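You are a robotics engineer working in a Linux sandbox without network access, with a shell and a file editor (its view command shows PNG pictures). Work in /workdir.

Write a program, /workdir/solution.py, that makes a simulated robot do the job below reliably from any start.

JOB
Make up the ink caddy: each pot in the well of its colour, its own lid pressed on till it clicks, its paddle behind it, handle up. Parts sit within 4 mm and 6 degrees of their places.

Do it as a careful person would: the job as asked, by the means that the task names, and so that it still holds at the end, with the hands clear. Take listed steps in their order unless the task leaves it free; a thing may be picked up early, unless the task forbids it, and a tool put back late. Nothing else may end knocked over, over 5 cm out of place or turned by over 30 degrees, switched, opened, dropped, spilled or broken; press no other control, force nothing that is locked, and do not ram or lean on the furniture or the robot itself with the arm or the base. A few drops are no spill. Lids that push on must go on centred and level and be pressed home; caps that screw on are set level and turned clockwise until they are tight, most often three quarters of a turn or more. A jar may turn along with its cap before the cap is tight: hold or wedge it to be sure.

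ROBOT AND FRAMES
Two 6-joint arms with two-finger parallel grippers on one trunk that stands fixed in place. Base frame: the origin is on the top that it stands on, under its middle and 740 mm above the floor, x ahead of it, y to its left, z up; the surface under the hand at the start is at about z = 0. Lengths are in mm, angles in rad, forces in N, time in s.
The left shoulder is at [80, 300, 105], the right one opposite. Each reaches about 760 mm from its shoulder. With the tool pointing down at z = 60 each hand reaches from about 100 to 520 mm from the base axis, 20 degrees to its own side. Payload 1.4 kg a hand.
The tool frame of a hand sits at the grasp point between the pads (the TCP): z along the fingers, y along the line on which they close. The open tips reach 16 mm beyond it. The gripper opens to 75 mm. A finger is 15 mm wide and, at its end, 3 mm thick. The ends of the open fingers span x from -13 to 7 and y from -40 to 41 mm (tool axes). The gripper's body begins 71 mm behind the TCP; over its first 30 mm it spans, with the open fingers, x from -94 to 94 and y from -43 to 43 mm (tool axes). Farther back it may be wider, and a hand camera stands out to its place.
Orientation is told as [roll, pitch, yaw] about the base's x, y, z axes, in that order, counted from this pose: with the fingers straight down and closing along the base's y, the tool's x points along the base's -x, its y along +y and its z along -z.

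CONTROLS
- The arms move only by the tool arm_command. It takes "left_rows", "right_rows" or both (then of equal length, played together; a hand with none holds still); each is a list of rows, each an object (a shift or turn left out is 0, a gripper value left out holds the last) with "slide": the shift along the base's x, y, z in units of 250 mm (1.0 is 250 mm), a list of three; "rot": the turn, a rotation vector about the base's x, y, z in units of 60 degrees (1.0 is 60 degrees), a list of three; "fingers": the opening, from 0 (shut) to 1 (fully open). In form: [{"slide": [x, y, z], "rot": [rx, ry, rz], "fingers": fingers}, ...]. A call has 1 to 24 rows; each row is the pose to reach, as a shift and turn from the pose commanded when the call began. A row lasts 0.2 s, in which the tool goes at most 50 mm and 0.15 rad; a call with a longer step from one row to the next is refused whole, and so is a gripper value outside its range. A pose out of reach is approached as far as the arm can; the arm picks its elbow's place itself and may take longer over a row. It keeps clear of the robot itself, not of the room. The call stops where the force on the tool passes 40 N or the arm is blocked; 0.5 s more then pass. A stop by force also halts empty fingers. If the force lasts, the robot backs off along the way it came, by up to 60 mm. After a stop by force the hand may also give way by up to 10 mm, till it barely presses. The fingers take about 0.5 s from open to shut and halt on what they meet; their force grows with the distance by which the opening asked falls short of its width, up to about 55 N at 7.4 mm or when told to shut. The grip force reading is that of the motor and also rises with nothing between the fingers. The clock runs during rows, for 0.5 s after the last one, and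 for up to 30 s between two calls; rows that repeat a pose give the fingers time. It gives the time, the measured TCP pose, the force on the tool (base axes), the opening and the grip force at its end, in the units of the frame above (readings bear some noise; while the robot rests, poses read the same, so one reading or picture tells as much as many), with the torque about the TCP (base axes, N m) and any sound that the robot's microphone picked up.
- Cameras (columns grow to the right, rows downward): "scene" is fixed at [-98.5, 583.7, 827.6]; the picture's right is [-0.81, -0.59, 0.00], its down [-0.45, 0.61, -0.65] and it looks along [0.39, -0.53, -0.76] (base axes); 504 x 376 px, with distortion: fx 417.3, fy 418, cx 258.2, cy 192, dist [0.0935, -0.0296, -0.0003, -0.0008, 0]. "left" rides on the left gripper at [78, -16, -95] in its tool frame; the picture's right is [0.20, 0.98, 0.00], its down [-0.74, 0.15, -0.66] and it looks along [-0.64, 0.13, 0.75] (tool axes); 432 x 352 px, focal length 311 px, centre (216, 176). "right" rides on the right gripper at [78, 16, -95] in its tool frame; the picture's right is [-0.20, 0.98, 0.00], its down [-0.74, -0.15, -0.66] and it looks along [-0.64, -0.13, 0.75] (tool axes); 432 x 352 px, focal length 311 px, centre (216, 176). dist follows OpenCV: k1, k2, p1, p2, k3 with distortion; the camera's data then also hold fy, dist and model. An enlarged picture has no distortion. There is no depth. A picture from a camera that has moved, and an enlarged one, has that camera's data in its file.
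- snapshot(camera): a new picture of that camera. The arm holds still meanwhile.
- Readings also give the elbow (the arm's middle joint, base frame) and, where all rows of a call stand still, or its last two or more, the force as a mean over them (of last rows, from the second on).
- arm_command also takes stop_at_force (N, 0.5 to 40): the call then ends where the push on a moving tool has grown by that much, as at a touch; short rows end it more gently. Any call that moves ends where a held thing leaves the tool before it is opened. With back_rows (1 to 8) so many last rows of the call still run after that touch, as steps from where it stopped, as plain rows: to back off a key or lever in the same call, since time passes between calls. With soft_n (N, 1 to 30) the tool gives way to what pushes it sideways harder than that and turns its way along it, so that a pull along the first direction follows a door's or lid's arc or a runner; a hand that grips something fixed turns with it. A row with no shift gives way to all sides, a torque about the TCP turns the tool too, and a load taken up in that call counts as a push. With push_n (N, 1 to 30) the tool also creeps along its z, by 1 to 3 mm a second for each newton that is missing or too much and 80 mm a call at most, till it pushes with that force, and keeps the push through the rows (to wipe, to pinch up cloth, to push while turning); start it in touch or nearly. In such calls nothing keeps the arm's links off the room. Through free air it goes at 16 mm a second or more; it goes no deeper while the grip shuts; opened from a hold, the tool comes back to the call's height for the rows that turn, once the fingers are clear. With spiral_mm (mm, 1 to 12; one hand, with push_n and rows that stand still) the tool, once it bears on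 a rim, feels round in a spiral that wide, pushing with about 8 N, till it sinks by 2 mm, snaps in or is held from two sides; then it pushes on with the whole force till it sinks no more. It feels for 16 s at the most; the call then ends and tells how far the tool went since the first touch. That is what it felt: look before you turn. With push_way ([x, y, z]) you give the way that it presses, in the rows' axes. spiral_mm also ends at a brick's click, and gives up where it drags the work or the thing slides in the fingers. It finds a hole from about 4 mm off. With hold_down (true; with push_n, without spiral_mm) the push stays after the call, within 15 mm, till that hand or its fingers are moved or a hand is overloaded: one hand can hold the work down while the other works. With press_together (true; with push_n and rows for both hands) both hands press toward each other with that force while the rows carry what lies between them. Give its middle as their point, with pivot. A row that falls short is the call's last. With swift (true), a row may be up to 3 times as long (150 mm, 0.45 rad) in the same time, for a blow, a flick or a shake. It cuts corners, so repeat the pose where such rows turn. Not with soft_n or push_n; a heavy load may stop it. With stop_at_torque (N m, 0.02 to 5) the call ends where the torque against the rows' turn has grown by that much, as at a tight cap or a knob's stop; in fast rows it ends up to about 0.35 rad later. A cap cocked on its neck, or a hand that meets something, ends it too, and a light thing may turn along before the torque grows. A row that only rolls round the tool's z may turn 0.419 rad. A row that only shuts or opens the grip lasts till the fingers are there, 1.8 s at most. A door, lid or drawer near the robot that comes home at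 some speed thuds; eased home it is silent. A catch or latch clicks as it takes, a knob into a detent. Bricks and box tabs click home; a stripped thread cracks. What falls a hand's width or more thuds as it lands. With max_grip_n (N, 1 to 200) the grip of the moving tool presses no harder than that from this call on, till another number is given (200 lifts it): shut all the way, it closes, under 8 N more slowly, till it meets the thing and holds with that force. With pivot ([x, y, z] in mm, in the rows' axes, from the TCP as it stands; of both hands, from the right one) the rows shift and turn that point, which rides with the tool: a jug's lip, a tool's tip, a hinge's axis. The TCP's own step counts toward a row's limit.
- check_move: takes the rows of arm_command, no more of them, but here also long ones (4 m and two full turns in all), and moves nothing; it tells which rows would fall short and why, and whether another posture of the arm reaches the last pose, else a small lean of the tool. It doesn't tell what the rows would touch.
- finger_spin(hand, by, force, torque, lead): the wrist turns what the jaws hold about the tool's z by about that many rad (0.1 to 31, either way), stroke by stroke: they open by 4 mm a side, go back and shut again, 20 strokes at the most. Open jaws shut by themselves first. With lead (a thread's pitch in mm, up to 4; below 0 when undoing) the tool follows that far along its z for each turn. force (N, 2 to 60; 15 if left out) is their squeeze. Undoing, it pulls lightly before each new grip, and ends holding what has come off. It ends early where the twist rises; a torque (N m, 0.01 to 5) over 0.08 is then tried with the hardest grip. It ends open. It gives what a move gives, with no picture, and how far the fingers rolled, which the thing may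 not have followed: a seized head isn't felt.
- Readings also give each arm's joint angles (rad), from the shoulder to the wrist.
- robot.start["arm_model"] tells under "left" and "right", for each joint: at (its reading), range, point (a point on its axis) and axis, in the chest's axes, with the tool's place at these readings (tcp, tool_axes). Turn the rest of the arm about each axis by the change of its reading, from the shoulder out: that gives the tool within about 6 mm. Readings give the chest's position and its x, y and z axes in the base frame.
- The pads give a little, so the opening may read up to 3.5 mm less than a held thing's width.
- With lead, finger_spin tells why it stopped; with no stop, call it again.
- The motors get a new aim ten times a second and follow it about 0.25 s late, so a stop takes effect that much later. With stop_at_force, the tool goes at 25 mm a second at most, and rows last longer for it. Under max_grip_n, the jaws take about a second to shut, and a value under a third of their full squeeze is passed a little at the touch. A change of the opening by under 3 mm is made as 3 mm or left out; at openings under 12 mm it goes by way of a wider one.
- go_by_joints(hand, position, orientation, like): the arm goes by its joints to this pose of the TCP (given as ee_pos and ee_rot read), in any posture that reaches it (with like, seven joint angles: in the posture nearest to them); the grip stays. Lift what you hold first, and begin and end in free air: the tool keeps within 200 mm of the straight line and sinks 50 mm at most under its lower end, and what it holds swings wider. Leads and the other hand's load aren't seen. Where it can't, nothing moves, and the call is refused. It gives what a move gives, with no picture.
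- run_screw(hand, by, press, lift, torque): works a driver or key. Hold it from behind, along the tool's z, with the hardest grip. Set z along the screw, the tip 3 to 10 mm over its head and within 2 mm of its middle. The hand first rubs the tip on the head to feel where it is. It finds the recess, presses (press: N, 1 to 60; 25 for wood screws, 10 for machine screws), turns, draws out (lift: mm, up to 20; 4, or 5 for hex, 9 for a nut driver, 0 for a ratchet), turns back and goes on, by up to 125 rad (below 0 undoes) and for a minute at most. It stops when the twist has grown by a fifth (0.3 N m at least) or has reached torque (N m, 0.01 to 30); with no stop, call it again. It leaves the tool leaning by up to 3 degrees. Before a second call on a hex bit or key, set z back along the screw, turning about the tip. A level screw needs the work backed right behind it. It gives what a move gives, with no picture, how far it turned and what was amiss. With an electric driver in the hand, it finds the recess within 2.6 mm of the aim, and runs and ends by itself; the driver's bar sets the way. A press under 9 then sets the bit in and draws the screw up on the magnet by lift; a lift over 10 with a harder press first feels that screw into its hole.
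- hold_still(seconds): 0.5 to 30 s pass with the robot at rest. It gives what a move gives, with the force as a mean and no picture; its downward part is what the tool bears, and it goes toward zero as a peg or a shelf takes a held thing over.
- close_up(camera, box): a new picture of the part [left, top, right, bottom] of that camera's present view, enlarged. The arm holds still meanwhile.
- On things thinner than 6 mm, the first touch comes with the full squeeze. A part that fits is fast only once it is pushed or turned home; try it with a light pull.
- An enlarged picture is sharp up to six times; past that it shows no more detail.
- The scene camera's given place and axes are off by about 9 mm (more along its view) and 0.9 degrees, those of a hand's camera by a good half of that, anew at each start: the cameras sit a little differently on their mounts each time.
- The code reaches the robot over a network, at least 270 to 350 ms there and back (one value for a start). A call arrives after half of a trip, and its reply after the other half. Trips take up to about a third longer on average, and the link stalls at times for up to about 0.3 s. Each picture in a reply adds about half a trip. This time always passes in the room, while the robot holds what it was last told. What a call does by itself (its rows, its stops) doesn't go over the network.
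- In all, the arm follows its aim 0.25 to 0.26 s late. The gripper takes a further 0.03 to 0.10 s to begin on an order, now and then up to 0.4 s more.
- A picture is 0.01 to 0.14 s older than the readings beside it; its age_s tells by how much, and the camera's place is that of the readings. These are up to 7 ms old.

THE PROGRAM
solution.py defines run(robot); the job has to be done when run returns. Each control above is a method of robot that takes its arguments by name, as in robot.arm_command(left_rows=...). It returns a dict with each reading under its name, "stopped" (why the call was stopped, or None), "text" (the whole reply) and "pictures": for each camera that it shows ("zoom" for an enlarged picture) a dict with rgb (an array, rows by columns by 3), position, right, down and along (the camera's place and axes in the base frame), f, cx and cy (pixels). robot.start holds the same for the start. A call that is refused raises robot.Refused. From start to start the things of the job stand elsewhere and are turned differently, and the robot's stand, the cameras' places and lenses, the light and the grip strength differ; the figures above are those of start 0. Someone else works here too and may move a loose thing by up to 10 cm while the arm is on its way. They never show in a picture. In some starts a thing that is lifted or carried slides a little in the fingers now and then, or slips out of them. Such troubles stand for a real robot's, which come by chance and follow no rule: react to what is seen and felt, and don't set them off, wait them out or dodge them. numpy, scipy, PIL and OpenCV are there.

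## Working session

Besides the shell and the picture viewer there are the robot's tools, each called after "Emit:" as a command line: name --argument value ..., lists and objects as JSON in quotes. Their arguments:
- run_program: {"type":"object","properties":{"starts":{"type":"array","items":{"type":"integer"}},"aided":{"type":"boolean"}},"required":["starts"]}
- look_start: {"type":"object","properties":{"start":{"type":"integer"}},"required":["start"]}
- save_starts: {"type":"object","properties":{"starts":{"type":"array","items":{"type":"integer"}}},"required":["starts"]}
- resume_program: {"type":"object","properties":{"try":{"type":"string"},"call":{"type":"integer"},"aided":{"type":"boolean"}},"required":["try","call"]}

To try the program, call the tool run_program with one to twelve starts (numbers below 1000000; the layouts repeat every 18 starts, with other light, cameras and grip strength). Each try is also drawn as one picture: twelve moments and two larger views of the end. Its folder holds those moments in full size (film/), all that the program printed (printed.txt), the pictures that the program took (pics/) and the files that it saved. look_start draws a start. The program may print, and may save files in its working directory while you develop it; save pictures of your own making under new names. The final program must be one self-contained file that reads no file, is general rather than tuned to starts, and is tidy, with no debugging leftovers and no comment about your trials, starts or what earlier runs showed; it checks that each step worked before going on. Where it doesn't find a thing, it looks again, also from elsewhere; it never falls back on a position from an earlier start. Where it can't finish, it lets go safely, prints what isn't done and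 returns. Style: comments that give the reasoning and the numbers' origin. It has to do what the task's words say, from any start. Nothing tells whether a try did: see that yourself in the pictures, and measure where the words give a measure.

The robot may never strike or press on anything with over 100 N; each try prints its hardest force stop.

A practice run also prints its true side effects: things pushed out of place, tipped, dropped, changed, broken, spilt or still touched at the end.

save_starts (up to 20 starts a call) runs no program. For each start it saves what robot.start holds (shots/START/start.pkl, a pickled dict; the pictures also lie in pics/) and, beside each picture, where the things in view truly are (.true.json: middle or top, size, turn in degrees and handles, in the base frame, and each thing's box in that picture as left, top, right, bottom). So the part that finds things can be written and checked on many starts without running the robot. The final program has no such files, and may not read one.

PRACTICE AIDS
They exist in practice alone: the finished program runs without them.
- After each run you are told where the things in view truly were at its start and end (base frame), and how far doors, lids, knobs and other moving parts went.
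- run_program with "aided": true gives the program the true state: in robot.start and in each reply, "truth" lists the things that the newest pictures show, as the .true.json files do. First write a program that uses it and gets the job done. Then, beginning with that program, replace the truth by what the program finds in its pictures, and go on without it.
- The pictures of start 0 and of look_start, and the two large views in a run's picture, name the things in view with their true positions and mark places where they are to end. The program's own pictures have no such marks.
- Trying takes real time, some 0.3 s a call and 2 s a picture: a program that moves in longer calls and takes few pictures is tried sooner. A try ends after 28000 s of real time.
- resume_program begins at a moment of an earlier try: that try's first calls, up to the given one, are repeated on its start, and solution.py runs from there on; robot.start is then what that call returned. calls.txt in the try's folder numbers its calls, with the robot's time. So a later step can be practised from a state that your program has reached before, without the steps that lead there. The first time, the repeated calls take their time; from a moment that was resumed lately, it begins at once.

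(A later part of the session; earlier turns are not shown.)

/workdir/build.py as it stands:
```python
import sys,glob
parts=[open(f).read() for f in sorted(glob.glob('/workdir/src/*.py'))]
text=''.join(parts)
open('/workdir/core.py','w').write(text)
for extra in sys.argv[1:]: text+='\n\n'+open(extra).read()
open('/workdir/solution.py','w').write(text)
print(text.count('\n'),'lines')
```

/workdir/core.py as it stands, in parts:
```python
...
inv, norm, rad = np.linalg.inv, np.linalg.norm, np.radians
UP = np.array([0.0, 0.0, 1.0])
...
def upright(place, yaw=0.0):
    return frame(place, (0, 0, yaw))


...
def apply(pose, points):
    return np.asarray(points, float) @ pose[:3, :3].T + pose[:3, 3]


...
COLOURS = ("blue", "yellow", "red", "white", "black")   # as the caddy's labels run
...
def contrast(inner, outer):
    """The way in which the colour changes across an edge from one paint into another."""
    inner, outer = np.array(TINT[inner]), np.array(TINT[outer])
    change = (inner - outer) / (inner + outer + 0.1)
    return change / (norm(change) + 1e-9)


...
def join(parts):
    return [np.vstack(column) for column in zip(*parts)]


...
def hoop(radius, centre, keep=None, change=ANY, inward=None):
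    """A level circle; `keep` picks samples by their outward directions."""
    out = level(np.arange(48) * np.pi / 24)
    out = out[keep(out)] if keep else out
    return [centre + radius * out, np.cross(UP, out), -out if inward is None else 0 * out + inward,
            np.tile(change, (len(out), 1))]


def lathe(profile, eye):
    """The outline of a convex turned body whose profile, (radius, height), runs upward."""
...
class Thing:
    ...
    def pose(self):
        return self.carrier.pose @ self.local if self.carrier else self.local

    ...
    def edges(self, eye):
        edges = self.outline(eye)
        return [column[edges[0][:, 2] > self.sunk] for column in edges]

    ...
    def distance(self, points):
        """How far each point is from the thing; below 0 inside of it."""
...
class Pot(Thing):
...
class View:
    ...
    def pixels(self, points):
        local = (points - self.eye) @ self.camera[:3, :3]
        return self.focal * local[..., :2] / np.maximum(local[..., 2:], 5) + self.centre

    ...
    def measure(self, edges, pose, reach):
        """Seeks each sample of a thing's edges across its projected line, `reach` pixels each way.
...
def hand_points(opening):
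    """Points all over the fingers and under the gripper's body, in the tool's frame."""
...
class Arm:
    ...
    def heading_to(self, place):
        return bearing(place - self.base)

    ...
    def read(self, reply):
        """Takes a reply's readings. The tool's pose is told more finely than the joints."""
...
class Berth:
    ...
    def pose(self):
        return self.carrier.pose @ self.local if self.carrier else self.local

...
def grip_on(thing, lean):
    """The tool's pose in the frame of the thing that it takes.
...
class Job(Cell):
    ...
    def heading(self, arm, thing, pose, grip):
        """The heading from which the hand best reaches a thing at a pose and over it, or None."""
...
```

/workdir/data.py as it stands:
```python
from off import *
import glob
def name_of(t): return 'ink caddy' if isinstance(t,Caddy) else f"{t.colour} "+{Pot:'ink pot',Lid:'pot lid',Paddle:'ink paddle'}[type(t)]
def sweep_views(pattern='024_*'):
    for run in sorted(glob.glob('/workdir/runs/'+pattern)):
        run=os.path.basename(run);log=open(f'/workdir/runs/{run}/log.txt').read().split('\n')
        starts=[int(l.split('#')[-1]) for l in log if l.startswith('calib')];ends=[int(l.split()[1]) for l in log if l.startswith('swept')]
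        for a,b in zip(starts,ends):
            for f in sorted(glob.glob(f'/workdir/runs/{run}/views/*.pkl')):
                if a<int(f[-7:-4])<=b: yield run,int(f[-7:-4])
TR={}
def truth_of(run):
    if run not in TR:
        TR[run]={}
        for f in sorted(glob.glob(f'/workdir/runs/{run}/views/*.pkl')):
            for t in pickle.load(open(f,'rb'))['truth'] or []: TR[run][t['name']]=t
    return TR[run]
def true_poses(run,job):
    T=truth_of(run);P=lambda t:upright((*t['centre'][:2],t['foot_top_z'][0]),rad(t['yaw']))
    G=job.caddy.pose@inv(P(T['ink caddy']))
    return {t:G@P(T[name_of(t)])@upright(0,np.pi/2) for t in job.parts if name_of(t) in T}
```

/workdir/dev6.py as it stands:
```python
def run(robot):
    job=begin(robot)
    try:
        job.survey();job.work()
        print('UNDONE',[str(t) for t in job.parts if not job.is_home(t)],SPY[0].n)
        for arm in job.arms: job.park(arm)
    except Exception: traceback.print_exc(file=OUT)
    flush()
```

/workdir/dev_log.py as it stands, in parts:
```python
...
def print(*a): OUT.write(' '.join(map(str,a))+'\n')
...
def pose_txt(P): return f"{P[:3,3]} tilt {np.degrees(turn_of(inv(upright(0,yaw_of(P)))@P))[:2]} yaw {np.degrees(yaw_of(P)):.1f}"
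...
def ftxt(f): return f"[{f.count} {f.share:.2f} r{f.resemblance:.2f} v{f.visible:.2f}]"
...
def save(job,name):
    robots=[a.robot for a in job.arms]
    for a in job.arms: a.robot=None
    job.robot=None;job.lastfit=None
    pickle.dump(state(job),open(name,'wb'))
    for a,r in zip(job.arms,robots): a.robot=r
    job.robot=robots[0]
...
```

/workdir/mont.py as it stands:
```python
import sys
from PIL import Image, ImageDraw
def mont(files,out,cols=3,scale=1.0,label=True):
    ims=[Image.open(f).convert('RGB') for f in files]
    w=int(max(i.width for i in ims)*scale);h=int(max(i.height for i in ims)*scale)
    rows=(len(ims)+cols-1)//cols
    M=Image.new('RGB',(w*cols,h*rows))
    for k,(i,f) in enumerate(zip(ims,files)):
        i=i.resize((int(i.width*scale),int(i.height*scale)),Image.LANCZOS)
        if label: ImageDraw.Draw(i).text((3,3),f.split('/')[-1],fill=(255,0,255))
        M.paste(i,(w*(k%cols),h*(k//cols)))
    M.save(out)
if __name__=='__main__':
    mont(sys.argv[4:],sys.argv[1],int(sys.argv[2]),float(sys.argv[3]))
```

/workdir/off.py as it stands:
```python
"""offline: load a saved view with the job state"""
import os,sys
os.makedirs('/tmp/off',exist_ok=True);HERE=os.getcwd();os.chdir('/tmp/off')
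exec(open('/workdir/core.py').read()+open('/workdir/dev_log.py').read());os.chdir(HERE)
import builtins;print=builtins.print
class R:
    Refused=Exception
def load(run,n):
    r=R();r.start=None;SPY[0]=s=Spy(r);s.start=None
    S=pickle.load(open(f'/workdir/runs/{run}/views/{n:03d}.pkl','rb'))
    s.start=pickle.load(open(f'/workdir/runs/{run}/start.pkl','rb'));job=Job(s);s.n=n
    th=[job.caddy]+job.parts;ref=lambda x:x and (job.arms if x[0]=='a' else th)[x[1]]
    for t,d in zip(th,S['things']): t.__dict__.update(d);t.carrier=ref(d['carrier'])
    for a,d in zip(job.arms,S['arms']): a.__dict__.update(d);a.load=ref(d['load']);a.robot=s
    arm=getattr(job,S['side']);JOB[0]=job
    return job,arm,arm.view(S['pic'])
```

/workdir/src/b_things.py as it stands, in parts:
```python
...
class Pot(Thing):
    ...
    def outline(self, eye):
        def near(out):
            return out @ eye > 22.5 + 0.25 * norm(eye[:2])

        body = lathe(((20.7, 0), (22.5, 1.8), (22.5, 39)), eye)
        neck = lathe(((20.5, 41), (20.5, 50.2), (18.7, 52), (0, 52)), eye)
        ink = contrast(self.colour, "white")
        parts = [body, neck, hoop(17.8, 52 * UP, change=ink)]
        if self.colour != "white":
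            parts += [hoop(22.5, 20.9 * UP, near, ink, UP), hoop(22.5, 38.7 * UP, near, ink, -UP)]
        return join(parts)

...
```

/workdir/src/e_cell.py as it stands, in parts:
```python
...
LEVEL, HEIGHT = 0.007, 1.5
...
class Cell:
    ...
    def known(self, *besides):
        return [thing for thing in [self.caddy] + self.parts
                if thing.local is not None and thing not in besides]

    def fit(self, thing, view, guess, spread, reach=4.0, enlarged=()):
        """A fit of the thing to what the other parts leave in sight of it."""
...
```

```bash
cd /workdir && cat > t15.py <<'E'
from data import *
R=[r for r in pickle.load(open('det.pkl','rb')) if r['kind']=='Pot' and np.hypot(*r['err'][:2])<22 and r['vis']>.9 and r['share']>.65 and r['dist']<300]
G={};Z={}
for r in R:
    job,arm,view=load(r['run'],r['n']);t=job.pots[COLOURS.index(r['colour'])];pose=r['pose'];e=t.edges(apply(inv(pose),view.eye))
    px,nm,seen,met=view.measure(e,pose,2);d=((px-view.pixels(apply(pose,e[0])))*nm).sum(1)
    step=((view.pixels(apply(pose,e[0]+.1*e[2]))-view.pixels(apply(pose,e[0])))*nm).sum(1)*10
    eye=apply(inv(pose),view.eye);Z.setdefault(r['colour'],[]).append(r['z'])
    for p,a,dd,st,s,m in zip(e[0],e[1],d,step,seen,met):
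        side=p[:2]@eye[:2]/norm(p[:2])/norm(eye[:2])
        key=(round(norm(p[:2]),1),'wall' if abs(a[2])>.9 else round(p[2],1),'near' if side>.5 else 'far' if side<-.5 else 'flank')
        if s: G.setdefault(key,[]).append(dd if m else np.nan)
for k in sorted(G,key=str):
    v=np.array(G[k])
    if len(v)>60: print(k,len(v),'in px',np.nanpercentile(v,[25,50,75]).round(2).tolist(),'hit',round(np.mean(np.abs(v)<1),2))
print({k:np.percentile(v,[10,50,90]) for k,v in Z.items()})
E
python3 t15.py | sed 's/np.float64//g'
```

```text
((17.8), (52.0), 'far') 2041 in px [0.04, 0.37, 0.88] hit 0.44
((17.8), (52.0), 'flank') 2050 in px [0.02, 0.2, 0.48] hit 0.76
((17.8), (52.0), 'near') 2064 in px [-0.07, 0.09, 0.29] hit 0.83
((18.7), (52.0), 'far') 304 in px [-0.47, -0.15, 0.62] hit 0.64
((20.5), 'wall', 'flank') 509 in px [-0.29, 0.01, 0.32] hit 0.71
((20.5), (50.2), 'far') 1727 in px [-0.31, -0.08, 0.21] hit 0.7
((20.5), (50.2), 'flank') 1302 in px [-0.15, 0.04, 0.23] hit 0.79
((22.5), 'wall', 'flank') 2316 in px [-0.33, 0.01, 0.4] hit 0.66
((22.5), (1.8), 'flank') 684 in px [-0.21, 0.02, 0.22] hit 0.91
((22.5), (1.8), 'near') 2021 in px [-0.06, 0.05, 0.17] hit 0.88
((22.5), (20.9), 'flank') 146 in px [0.03, 0.28, 0.5] hit 0.88
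((22.5), (20.9), 'near') 1664 in px [-0.02, 0.09, 0.18] hit 0.93
((22.5), (38.7), 'flank') 146 in px [-0.05, 0.14, 0.36] hit 0.89
((22.5), (38.7), 'near') 1664 in px [0.04, 0.22, 0.42] hit 0.9
{'yellow': array([5.5, 7.2, 8.5]), 'black': array([4.7, 6.5, 7.5]), 'red': array([3. , 5.8, 8.1]), 'blue': array([4.1, 5.6, 8.4]), 'white': array([ 6.9,  8.3, 10.5])}
```

```bash
cd /workdir && cat > t16.py <<'E'
from data import *
R=[r for r in pickle.load(open('det.pkl','rb')) if r['kind']=='Pot' and np.hypot(*r['err'][:2])<22 and r['vis']>.8 and r['share']>.6 and r['dist']<330 and r['colour']!='white'][::2]
L=[load(r['run'],r['n']) for r in R]
for rad_,zf,zn,b0,b1 in ((17.8,52,52,20.9,38.7),(17.5,52,52,21,38.4),(17.6,51.3,52,21,38.4),(17.6,50.5,52,21,38.4),(17.8,51,52,21,38.4),(17.3,52,52,21,38.4)):
    def outline(self,eye):
        near=lambda out:out@eye>22.5+.25*norm(eye[:2])
        ink=contrast(self.colour,'white')
        return join([lathe(((20.7,0),(22.5,1.8),(22.5,39)),eye),lathe(((20.5,41),(20.5,50.2),(18.7,52),(0,52)),eye),hoop(rad_,zn*UP,lambda o:o@eye>17,ink),hoop(rad_,zf*UP,lambda o:o@eye<=17,ink),hoop(22.5,b0*UP,near,ink,UP),hoop(22.5,b1*UP,near,ink,-UP)])
    Pot.outline=outline
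    F=[job.fit(job.pots[COLOURS.index(r['colour'])],view,r['pose'],(15,15,8,LEVEL,LEVEL,1e-4)) for r,(job,arm,view) in zip(R,L)]
    print(rad_,zf,np.percentile([f.pose[2,3] for f in F],[2,10,50,90]),np.mean([f.share for f in F]).round(3))
E
python3 t16.py
```

```text
17.8 52 [1.8 3.1 6.  8.5] 0.77
17.5 52 [3.6 4.8 7.1 9. ] 0.797
17.6 51.3 [4.3 5.6 7.7 9.4] 0.821
17.6 50.5 [ 6.   6.7  8.8 10.3] 0.828
17.8 51 [4.4 5.5 7.8 9.3] 0.82
17.3 52 [3.9 5.2 7.4 9.1] 0.796
```

```bash
cd /workdir && python3 - <<'E'
p='src/b_things.py';s=open(p).read()
s=s.replace('''        parts = [body, neck, hoop(17.8, 52 * UP, change=ink)]
''','''        # The ink lies a little under the rim, which hides its near edge.
        parts = [body, neck, hoop(17.6, 52 * UP, lambda out: out @ eye > 17, ink),
                 hoop(17.6, 50.7 * UP, lambda out: out @ eye <= 17, ink)]
''').replace("20.9 * UP","21 * UP").replace("38.7 * UP","38.4 * UP");open(p,'w').write(s)
E
python3 build.py dev_log.py dev6.py
```

```text
1440 lines
```

Emit:
run_program --starts '[3,13]' --aided true

```text
start 3: the program ran to its end; ended at 3094 s after 1463 calls; force stops 0; side effects: none; picture: runs/026_start3/film.png
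truly, at the start (base frame, mm): ink caddy middle [369.0, 6.0, 25.0], turned -92.0 degrees; blue ink pot middle [405.0, 357.0, 35.0], turned -90.0 degrees; blue ink paddle middle [392.0, -366.0, 59.0], turned -95.0 degrees; yellow ink pot middle [285.0, 403.0, 35.0], turned -90.0 degrees; yellow ink paddle middle [405.0, -229.0, 59.0], turned -95.0 degrees; red ink pot middle [391.0, 432.0, 35.0], turned -90.0 degrees; red ink paddle middle [396.0, -320.0, 59.0], turned -95.0 degrees; white ink pot middle [389.0, 282.0, 35.0], turned -90.0 degrees; white ink paddle middle [391.0, -412.0, 59.0], turned -95.0 degrees; black ink pot middle [285.0, 313.0, 35.0], turned -90.0 degrees; black ink paddle middle [401.0, -274.0, 59.0], turned -95.0 degrees; blue pot lid middle [308.0, -390.0, 16.0], turned -95.0 degrees; yellow pot lid middle [323.0, -235.0, 16.0], turned -95.0 degrees; red pot lid middle [239.0, -266.0, 16.0], turned -95.0 degrees; white pot lid middle [315.0, -313.0, 16.0], turned -95.0 degrees; black pot lid middle [232.0, -345.0, 16.0], turned -95.0 degrees
truly, at the end (base frame, mm): ink caddy middle [369.0, 6.0, 25.0], turned -92.0 degrees; blue ink pot middle [360.0, 136.0, 40.0], turned -168.0 degrees; blue ink paddle middle [169.0, 210.0, 5.0], turned -128.0 degrees; yellow ink pot middle [358.0, 72.0, 40.0], turned 176.0 degrees; yellow ink paddle middle [419.0, 68.0, 64.0], turned -92.0 degrees; red ink pot middle [356.0, 8.0, 40.0], turned -179.0 degrees; red ink paddle middle [418.0, 4.0, 64.0], turned -92.0 degrees; white ink pot middle [353.0, -56.0, 40.0], turned -149.0 degrees; white ink paddle middle [387.0, -413.0, 59.0], turned -96.0 degrees; blue pot lid middle [360.0, 136.0, 62.0], turned -20.0 degrees; yellow pot lid middle [320.0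, -236.0, 16.0], turned -96.0 degrees; red pot lid middle [356.0, 8.0, 62.0], turned -40.0 degrees; white pot lid middle [312.0, -314.0, 16.0], turned -96.0 degrees; caddy leaflet middle [574.0, 46.0, 133.0], turned -93.0 degrees; lid board middle [307.0, -313.0, 19.0], turned -96.0 degrees; folded teal t-shirt middle [155.0, -729.0, 52.0], turned -90.0 degrees

start 13: the program ran to its end; ended at 4616 s after 2223 calls; force stops 0; side effects: none; picture: runs/026_start13/film.png
truly, at the start (base frame, mm): ink caddy middle [387.0, 11.0, 25.0], turned -96.0 degrees; blue ink pot middle [411.0, 370.0, 35.0], turned -94.0 degrees; blue ink paddle middle [392.0, -397.0, 59.0], turned -90.0 degrees; yellow ink pot middle [295.0, 423.0, 35.0], turned -94.0 degrees; yellow ink paddle middle [391.0, -259.0, 59.0], turned -90.0 degrees; red ink pot middle [402.0, 446.0, 35.0], turned -94.0 degrees; red ink paddle middle [392.0, -351.0, 59.0], turned -90.0 degrees; white ink pot middle [391.0, 296.0, 35.0], turned -94.0 degrees; white ink paddle middle [392.0, -443.0, 59.0], turned -90.0 degrees; black ink pot middle [288.0, 334.0, 35.0], turned -94.0 degrees; black ink paddle middle [391.0, -305.0, 59.0], turned -90.0 degrees; blue pot lid middle [310.0, -429.0, 16.0], turned -90.0 degrees; yellow pot lid middle [310.0, -273.0, 16.0], turned -90.0 degrees; red pot lid middle [230.0, -312.0, 16.0], turned -90.0 degrees; white pot lid middle [310.0, -351.0, 16.0], turned -90.0 degrees; black pot lid middle [230.0, -391.0, 16.0], turned -90.0 degrees
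truly, at the end (base frame, mm): ink caddy middle [387.0, 11.0, 25.0], turned -96.0 degrees; blue ink pot middle [384.0, 141.0, 40.0], turned -172.0 degrees; blue ink paddle middle [446.0, 134.0, 64.0], turned -96.0 degrees; yellow ink pot middle [379.0, 75.0, 40.0], turned 171.0 degrees; yellow ink paddle middle [392.0, -256.0, 59.0], turned -89.0 degrees; red ink pot middle [372.0, 13.0, 40.0], turned 169.0 degrees; red ink paddle middle [434.0, 7.0, 64.0], turned -96.0 degrees; white ink pot middle [365.0, -52.0, 40.0], turned -156.0 degrees; white ink paddle middle [432.0, -58.0, 64.0], turned -96.0 degrees; black ink pot middle [360.0, -114.0, 40.0], turned -158.0 degrees; black ink paddle middle [341.0, -299.0, 28.0], turned -69.0 degrees; blue pot lid middle [314.0, -428.0, 16.0], turned -99.0 degrees; yellow pot lid middle [379.0, 75.0, 62.0], turned -34.0 degrees; red pot lid middle [372.0, 13.0, 62.0], turned -68.0 degrees; white pot lid middle [365.0, -52.0, 62.0], turned 44.0 degrees; black pot lid middle [360.0, -114.0, 62.0], turned -27.0 degrees
```

```bash
cd /workdir; grep -v '^  ' runs/026_start3/log.txt | cut -c1-130 | uniq | awk '/^hunt/ && /missing \[\]/ {next} {print}' | head -70
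```

```text
calib left [0.6 0.8 0.4 0.1 0.4 0.5 1.6] [ 0.  -0.5 -0.3  0.   0.8 -3.4] [ 81.5 -14.7 -93.7] z -0.7 [369.2  11.5   0. ] tilt [0. 0
calib right [0.4 0.5 0.6 0.3 0.7 0.6 0.9] [ 0.  -0.5 -0.5  0.9  0.7 -4.5] [ 79.9  19.9 -96.5] z -0.1 [366.9  -0.1   0. ] tilt [0. 
== black pot #66 left 22 direct [ 347.8 -115.6   14. ]
== white pot #160 left 14 direct [351.8 -52.9  16. ]
== red pot #189 left 10 direct [354.6  11.1  15.1]
== yellow pot #214 left 10 direct [357.   75.2  14.4]
== blue pot #249 left 10 direct [360.3 140.5  13.4]
== blue lid #278 right 22 direct [358.  141.8  54.9]
the right arm can't reach [358. 137.  96.]
== blue lid #357 right 26 direct [361.3 140.9  54.9]
== yellow lid #399 right 14 direct [358.   78.6  57.1]
the right hand was held up on its way to [ 315. -229.   28.]
== yellow lid #411 right 14 direct [358.   78.6  57.1]
the right hand was held up on its way to [ 316. -229.   28.]
== yellow lid #421 right 14 direct [358.   78.6  57.1]
the right hand was held up on its way to [ 315. -229.   28.]
== yellow lid #431 right 14 direct [358.   78.6  57.1]
the right hand was held up on its way to [ 315. -228.   28.]
== yellow lid #441 right 14 direct [358.   78.6  57.1]
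the right hand was held up on its way to [ 315. -228.   28.]
== yellow lid #451 right 14 direct [358.   78.6  57.1]
the right hand was held up on its way to [ 316. -229.   28.]
== red lid #461 right 10 direct [353.6  15.2  57.5]
== white lid #495 right 10 direct [351.2 -48.9  56. ]
the right hand was held up on its way to [ 308. -305.   29.]
== white lid #507 right 10 direct [351.2 -48.9  56. ]
the right hand was held up on its way to [ 308. -305.   29.]
== white lid #517 right 10 direct [351.2 -48.9  56. ]
the right hand was held up on its way to [ 308. -306.   29.]
== white lid #528 right 10 direct [351.2 -48.9  56. ]
the right hand was held up on its way to [ 309. -306.   29.]
== white lid #540 right 10 direct [351.2 -48.9  56. ]
the right hand was held up on its way to [ 309. -306.   29.]
== white lid #552 right 10 direct [351.2 -48.9  56. ]
the right hand was held up on its way to [ 309. -306.   29.]
== black lid #562 right 10 direct [ 349.  -115.1   54.9]
== blue paddle #592 right 22 RELAY [417.5   8.6   9.4]
== blue paddle #628 left 22 direct [424.7 136.7  10.8]
the left camera doesn't find the caddy
== blue paddle #682 left 22 direct [423.8 139.3  10.1]
the left camera doesn't find the caddy
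the blue paddle has met the rim of its place
== blue paddle #781 left 22 direct [423.8 139.3  10.1]
the left camera doesn't find the caddy
the left hand can't reach the place for the blue paddle
the arms can't take the blue paddle to its place
the arms can't take the blue paddle to its place
== yellow paddle #832 right 18 RELAY [426.9 -10.9  10. ]
the right hand can't reach the place for the yellow paddle
== yellow paddle #866 right 22 RELAY [416.2   9.9  10. ]
the yellow paddle has met the rim of its place
the yellow paddle doesn't go into its place
== yellow paddle #1011 right 22 RELAY [418.    7.3   9.3]
the yellow paddle has met the rim of its place
the yellow paddle doesn't go into its place
== yellow paddle #1185 right 22 RELAY [418.    7.1   9.3]
== yellow paddle #1312 left 22 direct [421.8  73.   11.1]
== red paddle #1353 right 22 direct [417.4   9.8   8.6]
== red paddle #1389 left 22 direct [418.1   8.9  10.6]
== red paddle #1419 left 22 direct [418.5  10.1   9.9]
the left hand can't reach the place for the red paddle
Traceback (most recent call last):
<run_path>.Trouble: the left hand can't reach the place for the red paddle

During handling of the above exception, another exception occurred:

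Traceback (most recent call last):
<run_path>.Trouble: the left arm can't reach [417.  11. 210.]
```

```bash
cd /workdir && L=runs/026_start3/log.txt; awk '/== black pot/,/== white pot/' $L | cut -c1-125 | head -42; awk '/== yellow lid #399/,/== yellow lid #411/' $L | cut -c1-250
```

```text
== black pot #66 left 22 direct [ 347.8 -115.6   14. ]
  settle #72 [-0.8  0.3 -1.5]
  grip #74 0.0 -> 43.7 57.8 at [275.6 316.6  48.3]
  load #78 [91 0.73 r0.63 v0.82] in hand [10.3  0.3 42.2] [321.  -78.8  74.9] tilt [0.4 0.8] yaw -55.2
  caddy True [140 0.93 r0.10 v0.25] [368.9  10.1   0.1] tilt [-0.2 -0.1] yaw -92.9
  miss [-26.4  38.1  60.5] 
  settle #85 [0.4 0.6 1.6]
  load #86 [94 0.76 r0.52 v0.84] in hand [10.1  0.6 45.4] [ 348.9 -117.2   43.2] tilt [0.1 2.7] yaw -55.2
  caddy True [117 0.89 r0.06 v0.22] [370.6  11.5   0.5] tilt [-0.1 -0.1] yaw -92.6
  miss [-1.  -1.6 28.4] 
  settle #91 [-0.1  0.1  3.5]
  load #92 [89 0.72 r0.49 v0.82] in hand [10.4  0.4 42.2] [ 348.7 -114.3   51.1] tilt [ 0.3 -3.1] yaw -55.1
  caddy True [119 0.88 r0.06 v0.23] [370.2  11.8   0.2] tilt [-0.1 -0. ] yaw -92.5
  miss [-1.   1.1 36.8] 
  settle #97 [ 0.2 -1.3  1.3]
  load #98 [102 0.83 r0.49 v0.84] in hand [10.2  0.7 45.4] [ 350.9 -117.7   42.6] tilt [-0.3  2.7] yaw -55.2
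  caddy True [111 0.87 r0.06 v0.21] [370.3  11.3   0.4] tilt [-0.1 -0.1] yaw -92.5
  miss [ 1.3 -1.8 28. ] 
  settle #102 [ 0.   0.5 -0.5]
  load #103 [89 0.72 r0.46 v0.82] in hand [10.4  0.3 42.2] [ 348.5 -114.3   46.9] tilt [ 0.2 -2.8] yaw -55.1
  caddy True [117 0.88 r0.06 v0.22] [370.3  11.5   0.3] tilt [-0.  -0.1] yaw -92.5
  miss [-1.3  1.3 32.5] 
  load #106 [103 0.84 r0.50 v0.84] in hand [10.2  0.7 45.4] [324.9 -80.1  77.8] tilt [-0.6  3. ] yaw -54.9
  caddy True [130 0.88 r0.08 v0.25] [370.5  11.6   0.7] tilt [-0.2 -0.2] yaw -92.5
  miss [-25.   35.5  62.6] 
  settle #113 [-0.2  0.2  1.5]
  load #114 [89 0.72 r0.45 v0.82] in hand [10.4  0.4 42.2] [ 348.5 -114.2   49.6] tilt [ 0.2 -2.8] yaw -55.2
  caddy True [118 0.89 r0.06 v0.22] [370.3  11.4   0.1] tilt [-0.1 -0.1] yaw -92.6
  miss [-1.1  1.6 35.1] 
  settle #118 [ 0.1 -0.2 -0.1]
  load #119 [92 0.75 r0.41 v0.84] in hand [10.3  0.7 45.3] [ 350.8 -116.9   41.4] tilt [-0.4  3.1] yaw -55.4
  caddy True [118 0.91 r0.06 v0.22] [370.7  11.4   0.4] tilt [-0.1 -0.1] yaw -92.6
  miss [ 0.9 -1.1 26.8] 
  settle #124 [2.  0.5 0.3]
  load #125 [87 0.70 r0.45 v0.82] in hand [10.5  0.4 42.1] [ 350.7 -114.2   47.8] tilt [ 0.3 -2.9] yaw -55.1
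  caddy True [117 0.89 r0.06 v0.22] [370.3  11.6   0.2] tilt [-0.1 -0.1] yaw -92.5
  miss [ 0.9  1.4 33.3] 
  settle #126 [ 0.  -0.3 -1.2]
  load #127 [97 0.78 r0.44 v0.85] in hand [10.1  0.5 45.5] [ 350.9 -117.1   40.3] tilt [-0.4  2.7] yaw -55.1
  caddy True [115 0.89 r0.06 v0.21] [370.3  11.5   0.7] tilt [-0.1 -0.1] yaw -92.5
  miss [ 1.2 -1.5 25.4] 
  load #130 [89 0.72 r0.54 v0.82] in hand [10.5  0.2 42.2] [323.8 -76.9  83.1] tilt [ 0.4 -2.6] yaw -55.3
== yellow lid #399 right 14 direct [358.   78.6  57.1]
  settle #405 [0.9 0.9 0.4]
the right hand was held up on its way to [ 315. -229.   28.]
hunt # 411 missing [] ['yellow lid [ 318.8 -229.5    8.5] 9']
== yellow lid #411 right 14 direct [358.   78.6  57.1]
```

```bash
cd /workdir && cd runs/026_start3; ls ov | awk -F. '$1>398 && $1<412' ; grep -n '^ *40[0-9]\|^ *41[0-2]' calls.txt | cut -c1-160 | head -14
```

```text
399.jpg
401.jpg
403.jpg
411.jpg
400:400 836.1 s arm_command
401:401 836.5 s snapshot
402:402 839.6 s arm_command
403:403 840.0 s snapshot
404:404 842.6 s arm_command
405:405 845.1 s arm_command
406:406 846.7 s arm_command
407:407 848.2 s arm_command
408:408 849.6 s arm_command
409:409 853.0 s arm_command
410:410 854.4 s arm_command
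411:411 854.8 s snapshot
412:412 858.5 s arm_command
```

```bash
cd /workdir && R=runs/026_start3/ov; python3 mont.py pics/m.png 3 0.62 $R/086.jpg $R/092.jpg $R/403.jpg $R/401.jpg $R/411.jpg runs/026_start3/film/$(ls runs/026_start3/film | tail -1)
```

```text
(no output)
```

View /workdir/pics/m.png

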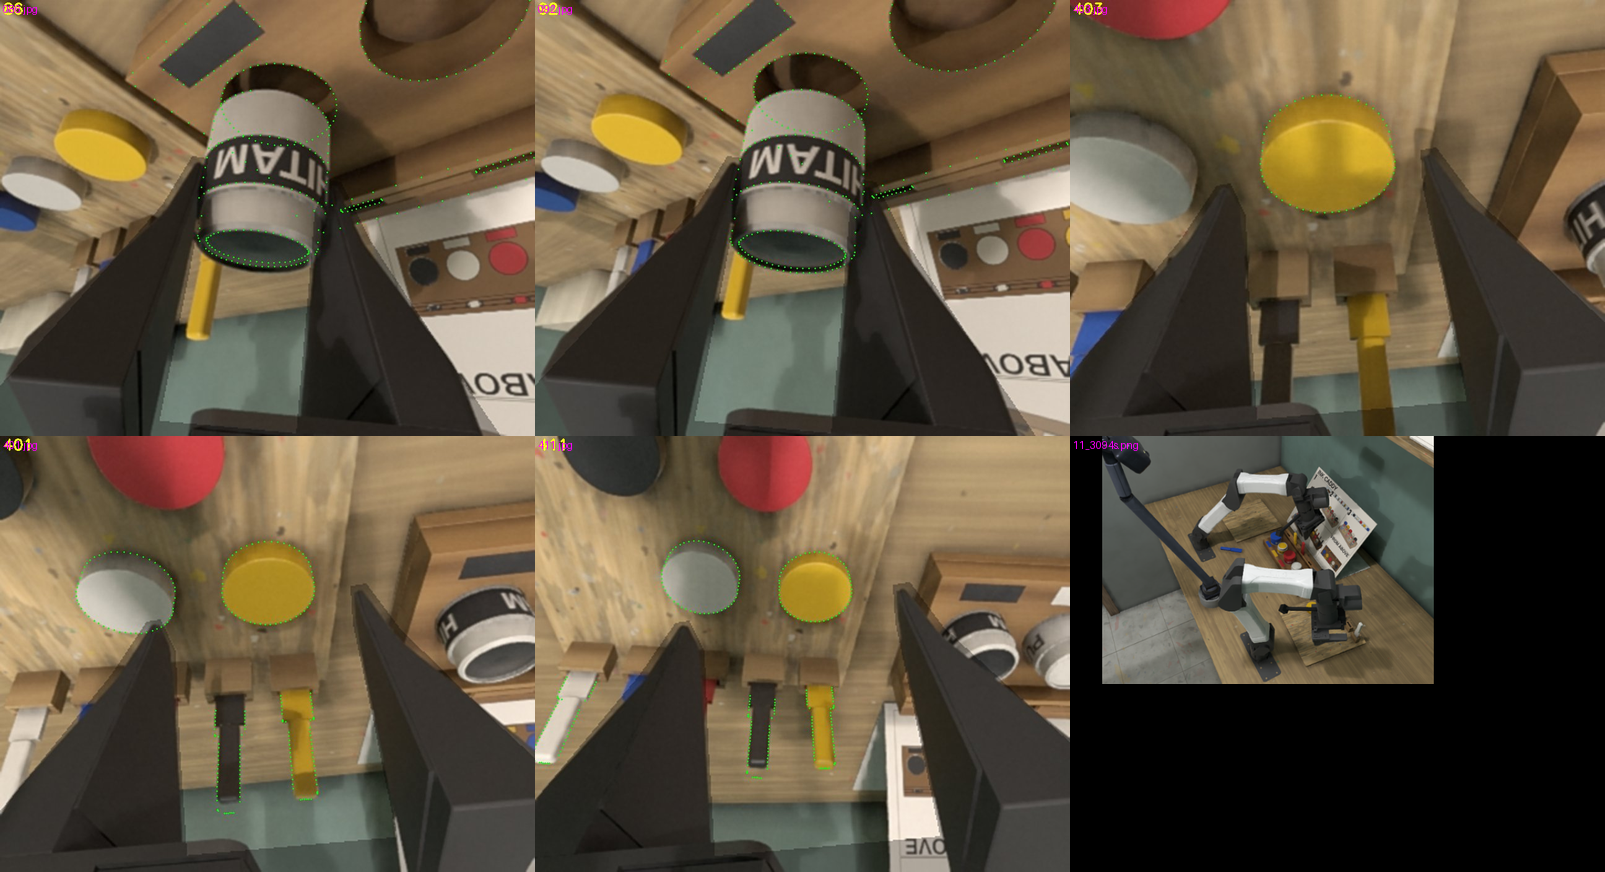

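```bash
cd /workdir && cat > t17.py <<'E'
from off import *
for n in (401,403,411):
    job,arm,view=load('026_start3',n);t=job.lids[1]
    f=job.fit(t,view,t.pose,(15,15,8,LEVEL,LEVEL,1e-4));print(n,ftxt(f),f.pose[:3,3],np.sqrt(np.diag(f.doubt))[:3],'tool',pose_txt(arm.pose),arm.width)
    print([ (str(p),p.pose[:3,3]) for p in job.paddles[1::3]])
job,arm,view=load('026_start3',403);t=job.lids[1];grip=grip_on(t,rad(14));h=job.heading(arm,t,t.pose,grip);print(np.degrees(h),np.degrees(arm.heading_to(t.pose[:3,3])))
tool=upright(t.pose[:3,3],h)@grip;P=apply(tool,hand_points(70))
for o in job.known(t):
    d=o.distance(P)
    if d.min()<25: print(o,d.min().round(1),hand_points(70)[d.argmin()])
E
python3 t17.py; sed -n 1,5p runs/026_start3/printed.txt | cut -c1-200; ls runs/026_start3; awk '/== blue lid #278/,/== yellow lid #399/' runs/026_start3/log.txt | grep -v caddy | cut -c1-125 | head -24
```

```text
401 [47 0.87 r1.00 v1.00] [ 317.9 -228.8    7.3] [0.6 0.3 0.7] tool [ 269.3 -228.8   95.2] tilt [ -0.  166.7] yaw 2.4 69.6
[('yellow paddle', array([ 405. , -227.8,    9.1])), ('black paddle', array([ 402.1, -273.9,    9.3]))]
403 [48 0.89 r1.00 v1.00] [ 317.4 -228.9    8.2] [0.3 0.2 0.4] tool [ 312.6 -229.3   45.4] tilt [ -0.  166.5] yaw 2.5 69.6
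[('yellow paddle', array([ 398.2, -223.1,    7.1])), ('black paddle', array([ 404.4, -270.1,    9. ]))]
411 [46 0.85 r1.00 v1.00] [ 319.2 -229.5    7.9] [0.9 0.2 1.2] tool [ 249.7 -244.8  148.2] tilt [ -0.  175.5] yaw 12.2 74.7
[('yellow paddle', array([ 398.2, -223.1,    7.1])), ('black paddle', array([ 404.4, -270.1,    9. ]))]
2.294075479498249 12.294075479498249
white lid 12.2 [  7.5 -39.9   3. ]
red paddle 22.5 [-82.4 -59.  -71. ]
black paddle 15.0 [-94. -35. -71.]
calls.txt
film
film.png
log.txt
ov
pics
printed.txt
solution.py
start.pkl
views
== blue lid #278 right 22 direct [358.  141.8  54.9]
  locate #281 white paddle False [16 0.36 r0.15 v0.79] 
  locate #283 white paddle False [14 0.28 r0.13 v0.89] 
  settle #287 [ 1.1 -1.  -0.3]
  grip #289 0.0 -> 48.8 57.7 at [ 295.9 -380.5   27.3]
  load #293 [38 0.97 r0.63 v0.72] in hand [ 4.2 -0.1 19.7] [335.  104.9  83.5] tilt [-0.3  0.2] yaw 54.7
  miss [-24.  -36.5  29.5] [15 0.94 r0.12 v0.13]
  settle #299 [-0.9  0.3 -0.3]
  load #300 [35 0.90 r0.75 v0.72] in hand [ 4.  -0.2 20. ] [358.4 141.9  74.5] tilt [-0.1 -0.1] yaw 55.0
  miss [-3.5  1.  19.8] [40 0.89 r0.33 v0.37]
  settle #305 [ 1.1 -1.1  2.6]
  load #306 [37 0.95 r0.64 v0.72] in hand [ 4.  -0.2 20. ] [363.  139.7  78.3] tilt [-0.5 -0.3] yaw 54.8
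  miss [ 1.1 -1.1 23.6] [55 0.27 r0.09 v0.34]
  load #311 [37 0.95 r0.73 v0.72] in hand [ 4.2 -0.1 19.8] [338.3 102.6  78.8] tilt [-0.2  0.2] yaw 54.4
  miss [-23.3 -36.9  24.1] [10 1.00 r0.12 v0.08]
  settle #317 [-0.9 -0.8 -5. ]
  load #318 [39 1.00 r0.75 v0.72] in hand [ 3.9 -0.2 20.1] [361.  138.9  70.5] tilt [-0.1  0.3] yaw 54.7
  miss [-0.6 -0.6 15.8] [58 0.87 r0.06 v0.11]
  load #321 [36 0.92 r0.62 v0.72] in hand [ 4.1 -0.1 19.8] [337.  104.4  80.6] tilt [0.2 0. ] yaw 54.6
  miss [-24.5 -35.5  25.7] [10 0.91 r0.12 v0.09]
  settle #327 [-1.9  1.7  0.1]
  load #328 [37 0.95 r0.73 v0.72] in hand [ 4.  -0.2 20. ] [360.6 143.   75.8] tilt [ 0.1 -0.4] yaw 54.7
  miss [-0.9  3.1 20.9] [28 0.13 r0.10 v0.36]
  load #331 [38 0.97 r0.73 v0.72] in hand [ 4.2 -0.1 19.8] [333.7 103.2  80.5] tilt [0.  0.1] yaw 54.5
```

```bash
cd /workdir && cat > summ.py <<'E'
import sys,re,glob
for run in sys.argv[1:]:
  for d in sorted(glob.glob('runs/'+run)):
    L=open(d+'/log.txt').read().split('\n');print('##',d[5:]);seg=[]
    for l in L:
        if l.startswith('=='): seg.append([l])
        elif seg: seg[-1].append(l)
    last=None
    for s in seg:
        h=s[0].split();ins=[re.sub(r'\s+',' ',l.split('aim')[0][10:]) for l in s if l.startswith('  insert')]
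        odd=[re.sub(r'the |\[.*?\]','',l)[:60] for l in s[1:] if l and not l.startswith((' ','hunt'))]+[l[:90] for l in s if 'stopped' in l and "'snap'" not in l or l.startswith('hunt') and 'missing []' not in l]
        line=f"{h[1]} {h[2]} {h[3]} {h[4][0]}{h[5]}{'*' if h[6]=='RELAY' else ''} s{sum(l.startswith('  miss') for l in s)} {' '.join(ins)} {'; '.join(dict.fromkeys(odd))}"
        key=re.sub(r'#\d+','',line)
        if key!=last: print(line[:230])
        last=key
E
python3 summ.py 026_start13
```

```text
## 026_start13
black pot #60 l22 s7 97 True [0.5 1. 0.8]  
white pot #104 l14 s0  white pot isn't where it was
white pot #110 l14 s3 131 True [-0.4 -0.1 -0.2]  
red pot #142 l10 s3 166 True [-0.3 1.2 -0.5]  
yellow pot #171 l10 s3 194 True [ 1. -0.2 -0.3]  
blue pot #199 l10 s3 221 True [ 0.3 0.1 -0.1]  
blue lid #226 r26 s15 313 True [-0.4 0.4 0.4]  blue lid doesn't go into its place
blue lid #318 r26 s15 396 True [-0.2 -0.4 -0.1]  blue lid doesn't go into its place
blue lid #401 r26 s15 484 True [ 0.1 -0.6 0.3]  blue lid doesn't go into its place
blue lid #489 r26 s15 568 True [-0.5 0.6 0.3]  blue lid doesn't go into its place
blue lid #573 r26 s15 656 True [-0.3 0. 0.4]  blue lid doesn't go into its place
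blue lid #661 r26 s15 744 True [-1. 0.6 0.2]  blue lid doesn't go into its place
yellow lid #749 r18 s5 787 True [-0.8 -0.2 -0.3]  
red lid #792 r10 s3 814 True [-0. -0.4 -0.9]  
white lid #819 r10 s5 850 True [-1.3 0.6 0.8]  
black lid #855 r10 s3 877 True [-0.2 0.4 0.3]  
blue paddle #882 r26* s3 908 True [ 1.3 -0.5 2.2]  
blue paddle #913 l22 s18 1014 True [-0.4 0.1 1.3]  blue paddle doesn't go into its place
blue paddle #1019 l22 s3 1040 True [ 1.4 -0.1 1.7]  
yellow paddle #1045 r26* s12 1076 False [-0.6 -0.3 26. ]  1085 False [-0.1 0. 25.8]  1111 True [ 3.7 -0.7 0.3]  right arm can't reach ; yellow paddle has met rim of its place
yellow paddle #1116 r26* s22 1144 False [-0.1 -0.6 4. ]  1169 False [-0.2 -0.6 4.2]  1196 False [-0. -0.6 4.1]  1216 False [-0.7 0.2 3.9]  1232 False [ 2.9 -1.1 37.9]  1247 False [-3.3 -0.6 39.3]  1259 True [ 2. 0.3 -0.3]  yellow 
yellow paddle #1264 r26* s24 1291 False [0.7 0.1 3.6]  1319 False [ 0.3 -1. 3.5]  1362 False [-0. -0.8 3.5]  1376 False [ 2.9 -0.8 37.8]  1420 True [ 0.9 -0.1 -0.8]  yellow paddle has met rim of its place; yellow paddle doesn't go
yellow paddle #1425 r26* s23 1457 False [-0.1 0.2 4. ]  1473 False [-0.1 0.1 4. ]  1490 False [ 0.8 -0.5 4.1]  1519 False [0.3 0.2 3.7]  1536 False [ 0.5 -0.9 3.4]  1551 False [-2.7 -0.3 38.9]  1565 True [1.2 0.7 0.1]  yellow padd
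yellow paddle #1570 r26* s21 1596 False [ 0.4 -0.2 4. ]  1617 False [ 0.3 -0.3 3.5]  1643 False [ 0.9 -1.4 4.2]  1658 False [ 0. -0.2 4. ]  1678 False [ 3. -0.7 37.5]  1694 False [-2.4 0.6 38.6]  1707 True [1. 0. 0.3]  yellow padd
yellow paddle #1712 r26* s28 1742 False [0.1 0. 4.4]  1759 False [ 0.3 -0. 3.7]  1785 False [ 1. -0.6 3.9]  1819 False [-0.1 -0.7 3.9]  1848 False [ 3.1 -0.3 37.7]  1888 True [0.7 0. 1.2]  yellow paddle has met rim of its place; y
red paddle #1893 r26 s2 1911 True [ 1.2 -0.3 2.1]  
white paddle #1916 r14 s3 1941 True [ 0.8 -0.2 -0.1]  right arm can't reach 
white paddle #1946 r14 s5 1987 True [-0.2 -0.4 3. ]  
black paddle #2024 r10 s7 2047 False [-0.5 -0.3 21.7]  2061 False [-0.3 -0.4 12.6]  right arm can't reach ; Traceback (most recent call last):; <run_path>.Trouble: left hand was held up on its way to ;   #2221 stopped None {'left 
```

```bash
cd /workdir && L=runs/026_start13/log.txt; awk '/== blue lid #226/,/== blue lid #318/' $L | cut -c1-110 | sed -n '4,28p'; awk '/== yellow paddle #1045/,/== yellow paddle #1116/' $L | cut -c1-120 | head -24
```

```text
  settle #233 [-0.2  0.6 -1. ]
  grip #235 0.0 -> 49.0 49.9 at [ 280.4 -427.3   28.2]
  load #240 [34 0.87 r0.63 v0.72] in hand [ 3.2 -0.3 20.7] [348.8 101.   83.8] tilt [-0.4 -0.6] yaw 53.2
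  caddy True [68 0.88 r0.08 v0.13] [374.2   7.9  -1.4] tilt [-0.2 -0.2] yaw -96.2
  miss [-24.5 -36.7  30.5] [18 0.86 r0.16 v0.17]
  settle #246 [-0.6 -0.9 -2.6]
  load #247 [33 0.85 r0.75 v0.72] in hand [ 3.2 -0.3 20.6] [372.6 136.8  71.8] tilt [-0.2  0.5] yaw 53.6
  caddy None [37 0.16 r0.09 v0.39] [374.2   7.9  -1.4] tilt [-0.2 -0.2] yaw -96.2
  miss [-0.7 -0.9 18.5] [37 0.16 r0.09 v0.39]
  load #250 [36 0.95 r0.64 v0.70] in hand [ 3.3 -0.2 20.6] [347.7 102.6  83.4] tilt [-0.3 -0.5] yaw 53.6
  caddy True [68 0.89 r0.08 v0.13] [376.1   5.9  -0.7] tilt [-0.1 -0. ] yaw -96.6
  miss [-28.2 -33.   29. ] [18 1.00 r0.12 v0.15]
  settle #256 [0.6 1.3 4.2]
  load #257 [36 0.95 r0.50 v0.70] in hand [ 3.2 -0.3 20.8] [376.6 137.   79.4] tilt [ 0.1 -0.6] yaw 53.3
  caddy None [33 0.12 r0.04 v0.44] [376.1   5.9  -0.7] tilt [-0.1 -0. ] yaw -96.6
  miss [ 0.7  1.5 25. ] [33 0.12 r0.04 v0.44]
  load #260 [35 0.92 r0.62 v0.70] in hand [ 3.3 -0.3 20.7] [350.1  98.6  79.4] tilt [-0.2  0.1] yaw 52.6
  caddy True [70 0.92 r0.08 v0.13] [376.2   5.7  -0.6] tilt [-0.1 -0.1] yaw -96.6
  miss [-26.  -36.6  25.1] [13 0.87 r0.12 v0.12]
  settle #266 [ 0.3 -0.2 -3.4]
  load #267 [33 0.87 r0.73 v0.70] in hand [ 3.3 -0.3 20.6] [377.3 136.2  72. ] tilt [-0.1  0.7] yaw 53.2
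  caddy None [47 0.18 r0.10 v0.44] [376.2   5.7  -0.6] tilt [-0.1 -0.1] yaw -96.6
  miss [ 1.2  1.  17.6] [47 0.18 r0.10 v0.44]
  load #270 [34 0.89 r0.65 v0.70] in hand [ 3.2 -0.4 20.8] [349.5 100.   83.9] tilt [ 0.  -0.5] yaw 53.1
  caddy True [71 0.90 r0.08 v0.13] [375.9   6.3  -0.7] tilt [-0.1 -0. ] yaw -96.7
== yellow paddle #1045 right 26 RELAY [422.4   2.8   9. ]
  settle #1051 [-0.1  0.5  1.1]
  grip #1053 0.0 -> 13.1 49.8 at [ 358.  -262.7   80.2]
  load #1058 [65 0.68 r0.23 v0.53] in hand [17.9 -0.  72.7] [386.6   6.   81. ] tilt [-0.4 -5.3] yaw -7.3
  caddy True [118 0.89 r0.03 v0.11] [373.8   6.6   0.1] tilt [ 0.1 -0.3] yaw -96.3
  miss [-35.9   4.7  70.8] 
  settle #1060 [ 0.1 -0.5  0.1]
  load #1062 [81 0.85 r0.46 v0.53] in hand [17.9 -0.  73. ] [422.7   0.8  60. ] tilt [-0.2  0.3] yaw -6.9
  caddy True [95 0.73 r0.03 v0.11] [375.    5.4  -0.5] tilt [ 0.  -0.2] yaw -96.5
  miss [-1.   0.9 50.5] 
  settle #1065 [-0.1 -0.2 -0.4]
  load #1067 [78 0.79 r0.46 v0.55] in hand [17.2  0.1 74.8] [424.9  -0.5  57.7] tilt [ 0.  -2.2] yaw -6.6
  caddy True [99 0.77 r0.03 v0.11] [375.    4.9  -0.8] tilt [ 0.1 -0.3] yaw -96.5
  miss [ 1.2  0.1 48.4] 
the right arm can't reach [416.   0. 136.]
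  load #1070 [83 0.87 r0.50 v0.53] in hand [17.9  0.1 72.8] [ 321.  -258.9   82.7] tilt [0.6 2.2] yaw -3.9
  miss [-45.    4.2  73.9] 
  settle #1073 [-0.2 -0.  -0.5]
  load #1075 [85 0.89 r0.46 v0.53] in hand [17.9  0.2 72.7] [ 365.8 -263.    49.4] tilt [ 0.2 -0.1] yaw -4.0
  miss [-0.2  0.1 40.6] 
the yellow paddle has met the rim of its place
  insert #1076 False [-0.6 -0.3 26. ] aim [  0.6   0.5 -10.6] F [ 0.7  1.  10.2]
  load #1080 [88 0.93 r0.45 v0.53] in hand [17.8  0.  72.9] [ 322.5 -259.4   81.7] tilt [ 0.4 -0.3] yaw -4.1
  miss [-43.6   3.7  72.9] 
```

```bash
cd /workdir && R=runs/026_start13; python3 mont.py pics/m.png 3 0.62 $R/ov/240.jpg $R/ov/247.jpg $R/ov/1057.jpg $R/ov/1061.jpg $R/ov/1062.jpg $R/ov/1066.jpg 2>&1 | tail -1; ls $R/ov | grep '^10[56]'
```

```text
FileNotFoundError: [Errno 2] No such file or directory: 'runs/026_start13/ov/1057.jpg'
1050.jpg
1058.jpg
106.jpg
1062.jpg
1067.jpg
```

```bash
cd /workdir && R=runs/026_start13; cat > ovz.py <<'E'
"""overlay of the load on a zoomed picture"""
from off import *
def zoom_overlay(run,n,after):
    job,arm,view=load(run,n);j2,a2,_=load(run,after);t=a2.load or arm.load;P=arm.pose@t.local
    im=cv2.resize((255*view.rgb**.8*(.7+.3*view.open[...,None])).astype('uint8'),None,fx=2,fy=2,interpolation=cv2.INTER_CUBIC)
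    for u in view.pixels(apply(P,t.edges(apply(inv(P),view.eye))[0]))*2: cv2.circle(im,tuple(np.clip(u,-9,9999).astype(int)),2,(0,255,0),-1)
    return im
if __name__=='__main__':
    for n,a in zip(sys.argv[2::2],sys.argv[3::2]): Image.fromarray(zoom_overlay(sys.argv[1],int(n),int(a))).save(f'/workdir/pics/z{n}.png')
E
python3 ovz.py 026_start13 1062 1066 1067 1069; python3 mont.py pics/m.png 3 0.62 $R/ov/240.jpg $R/ov/247.jpg $R/ov/1058.jpg $R/ov/1062.jpg pics/z1062.png pics/z1067.png
```

```text
(no output)
```

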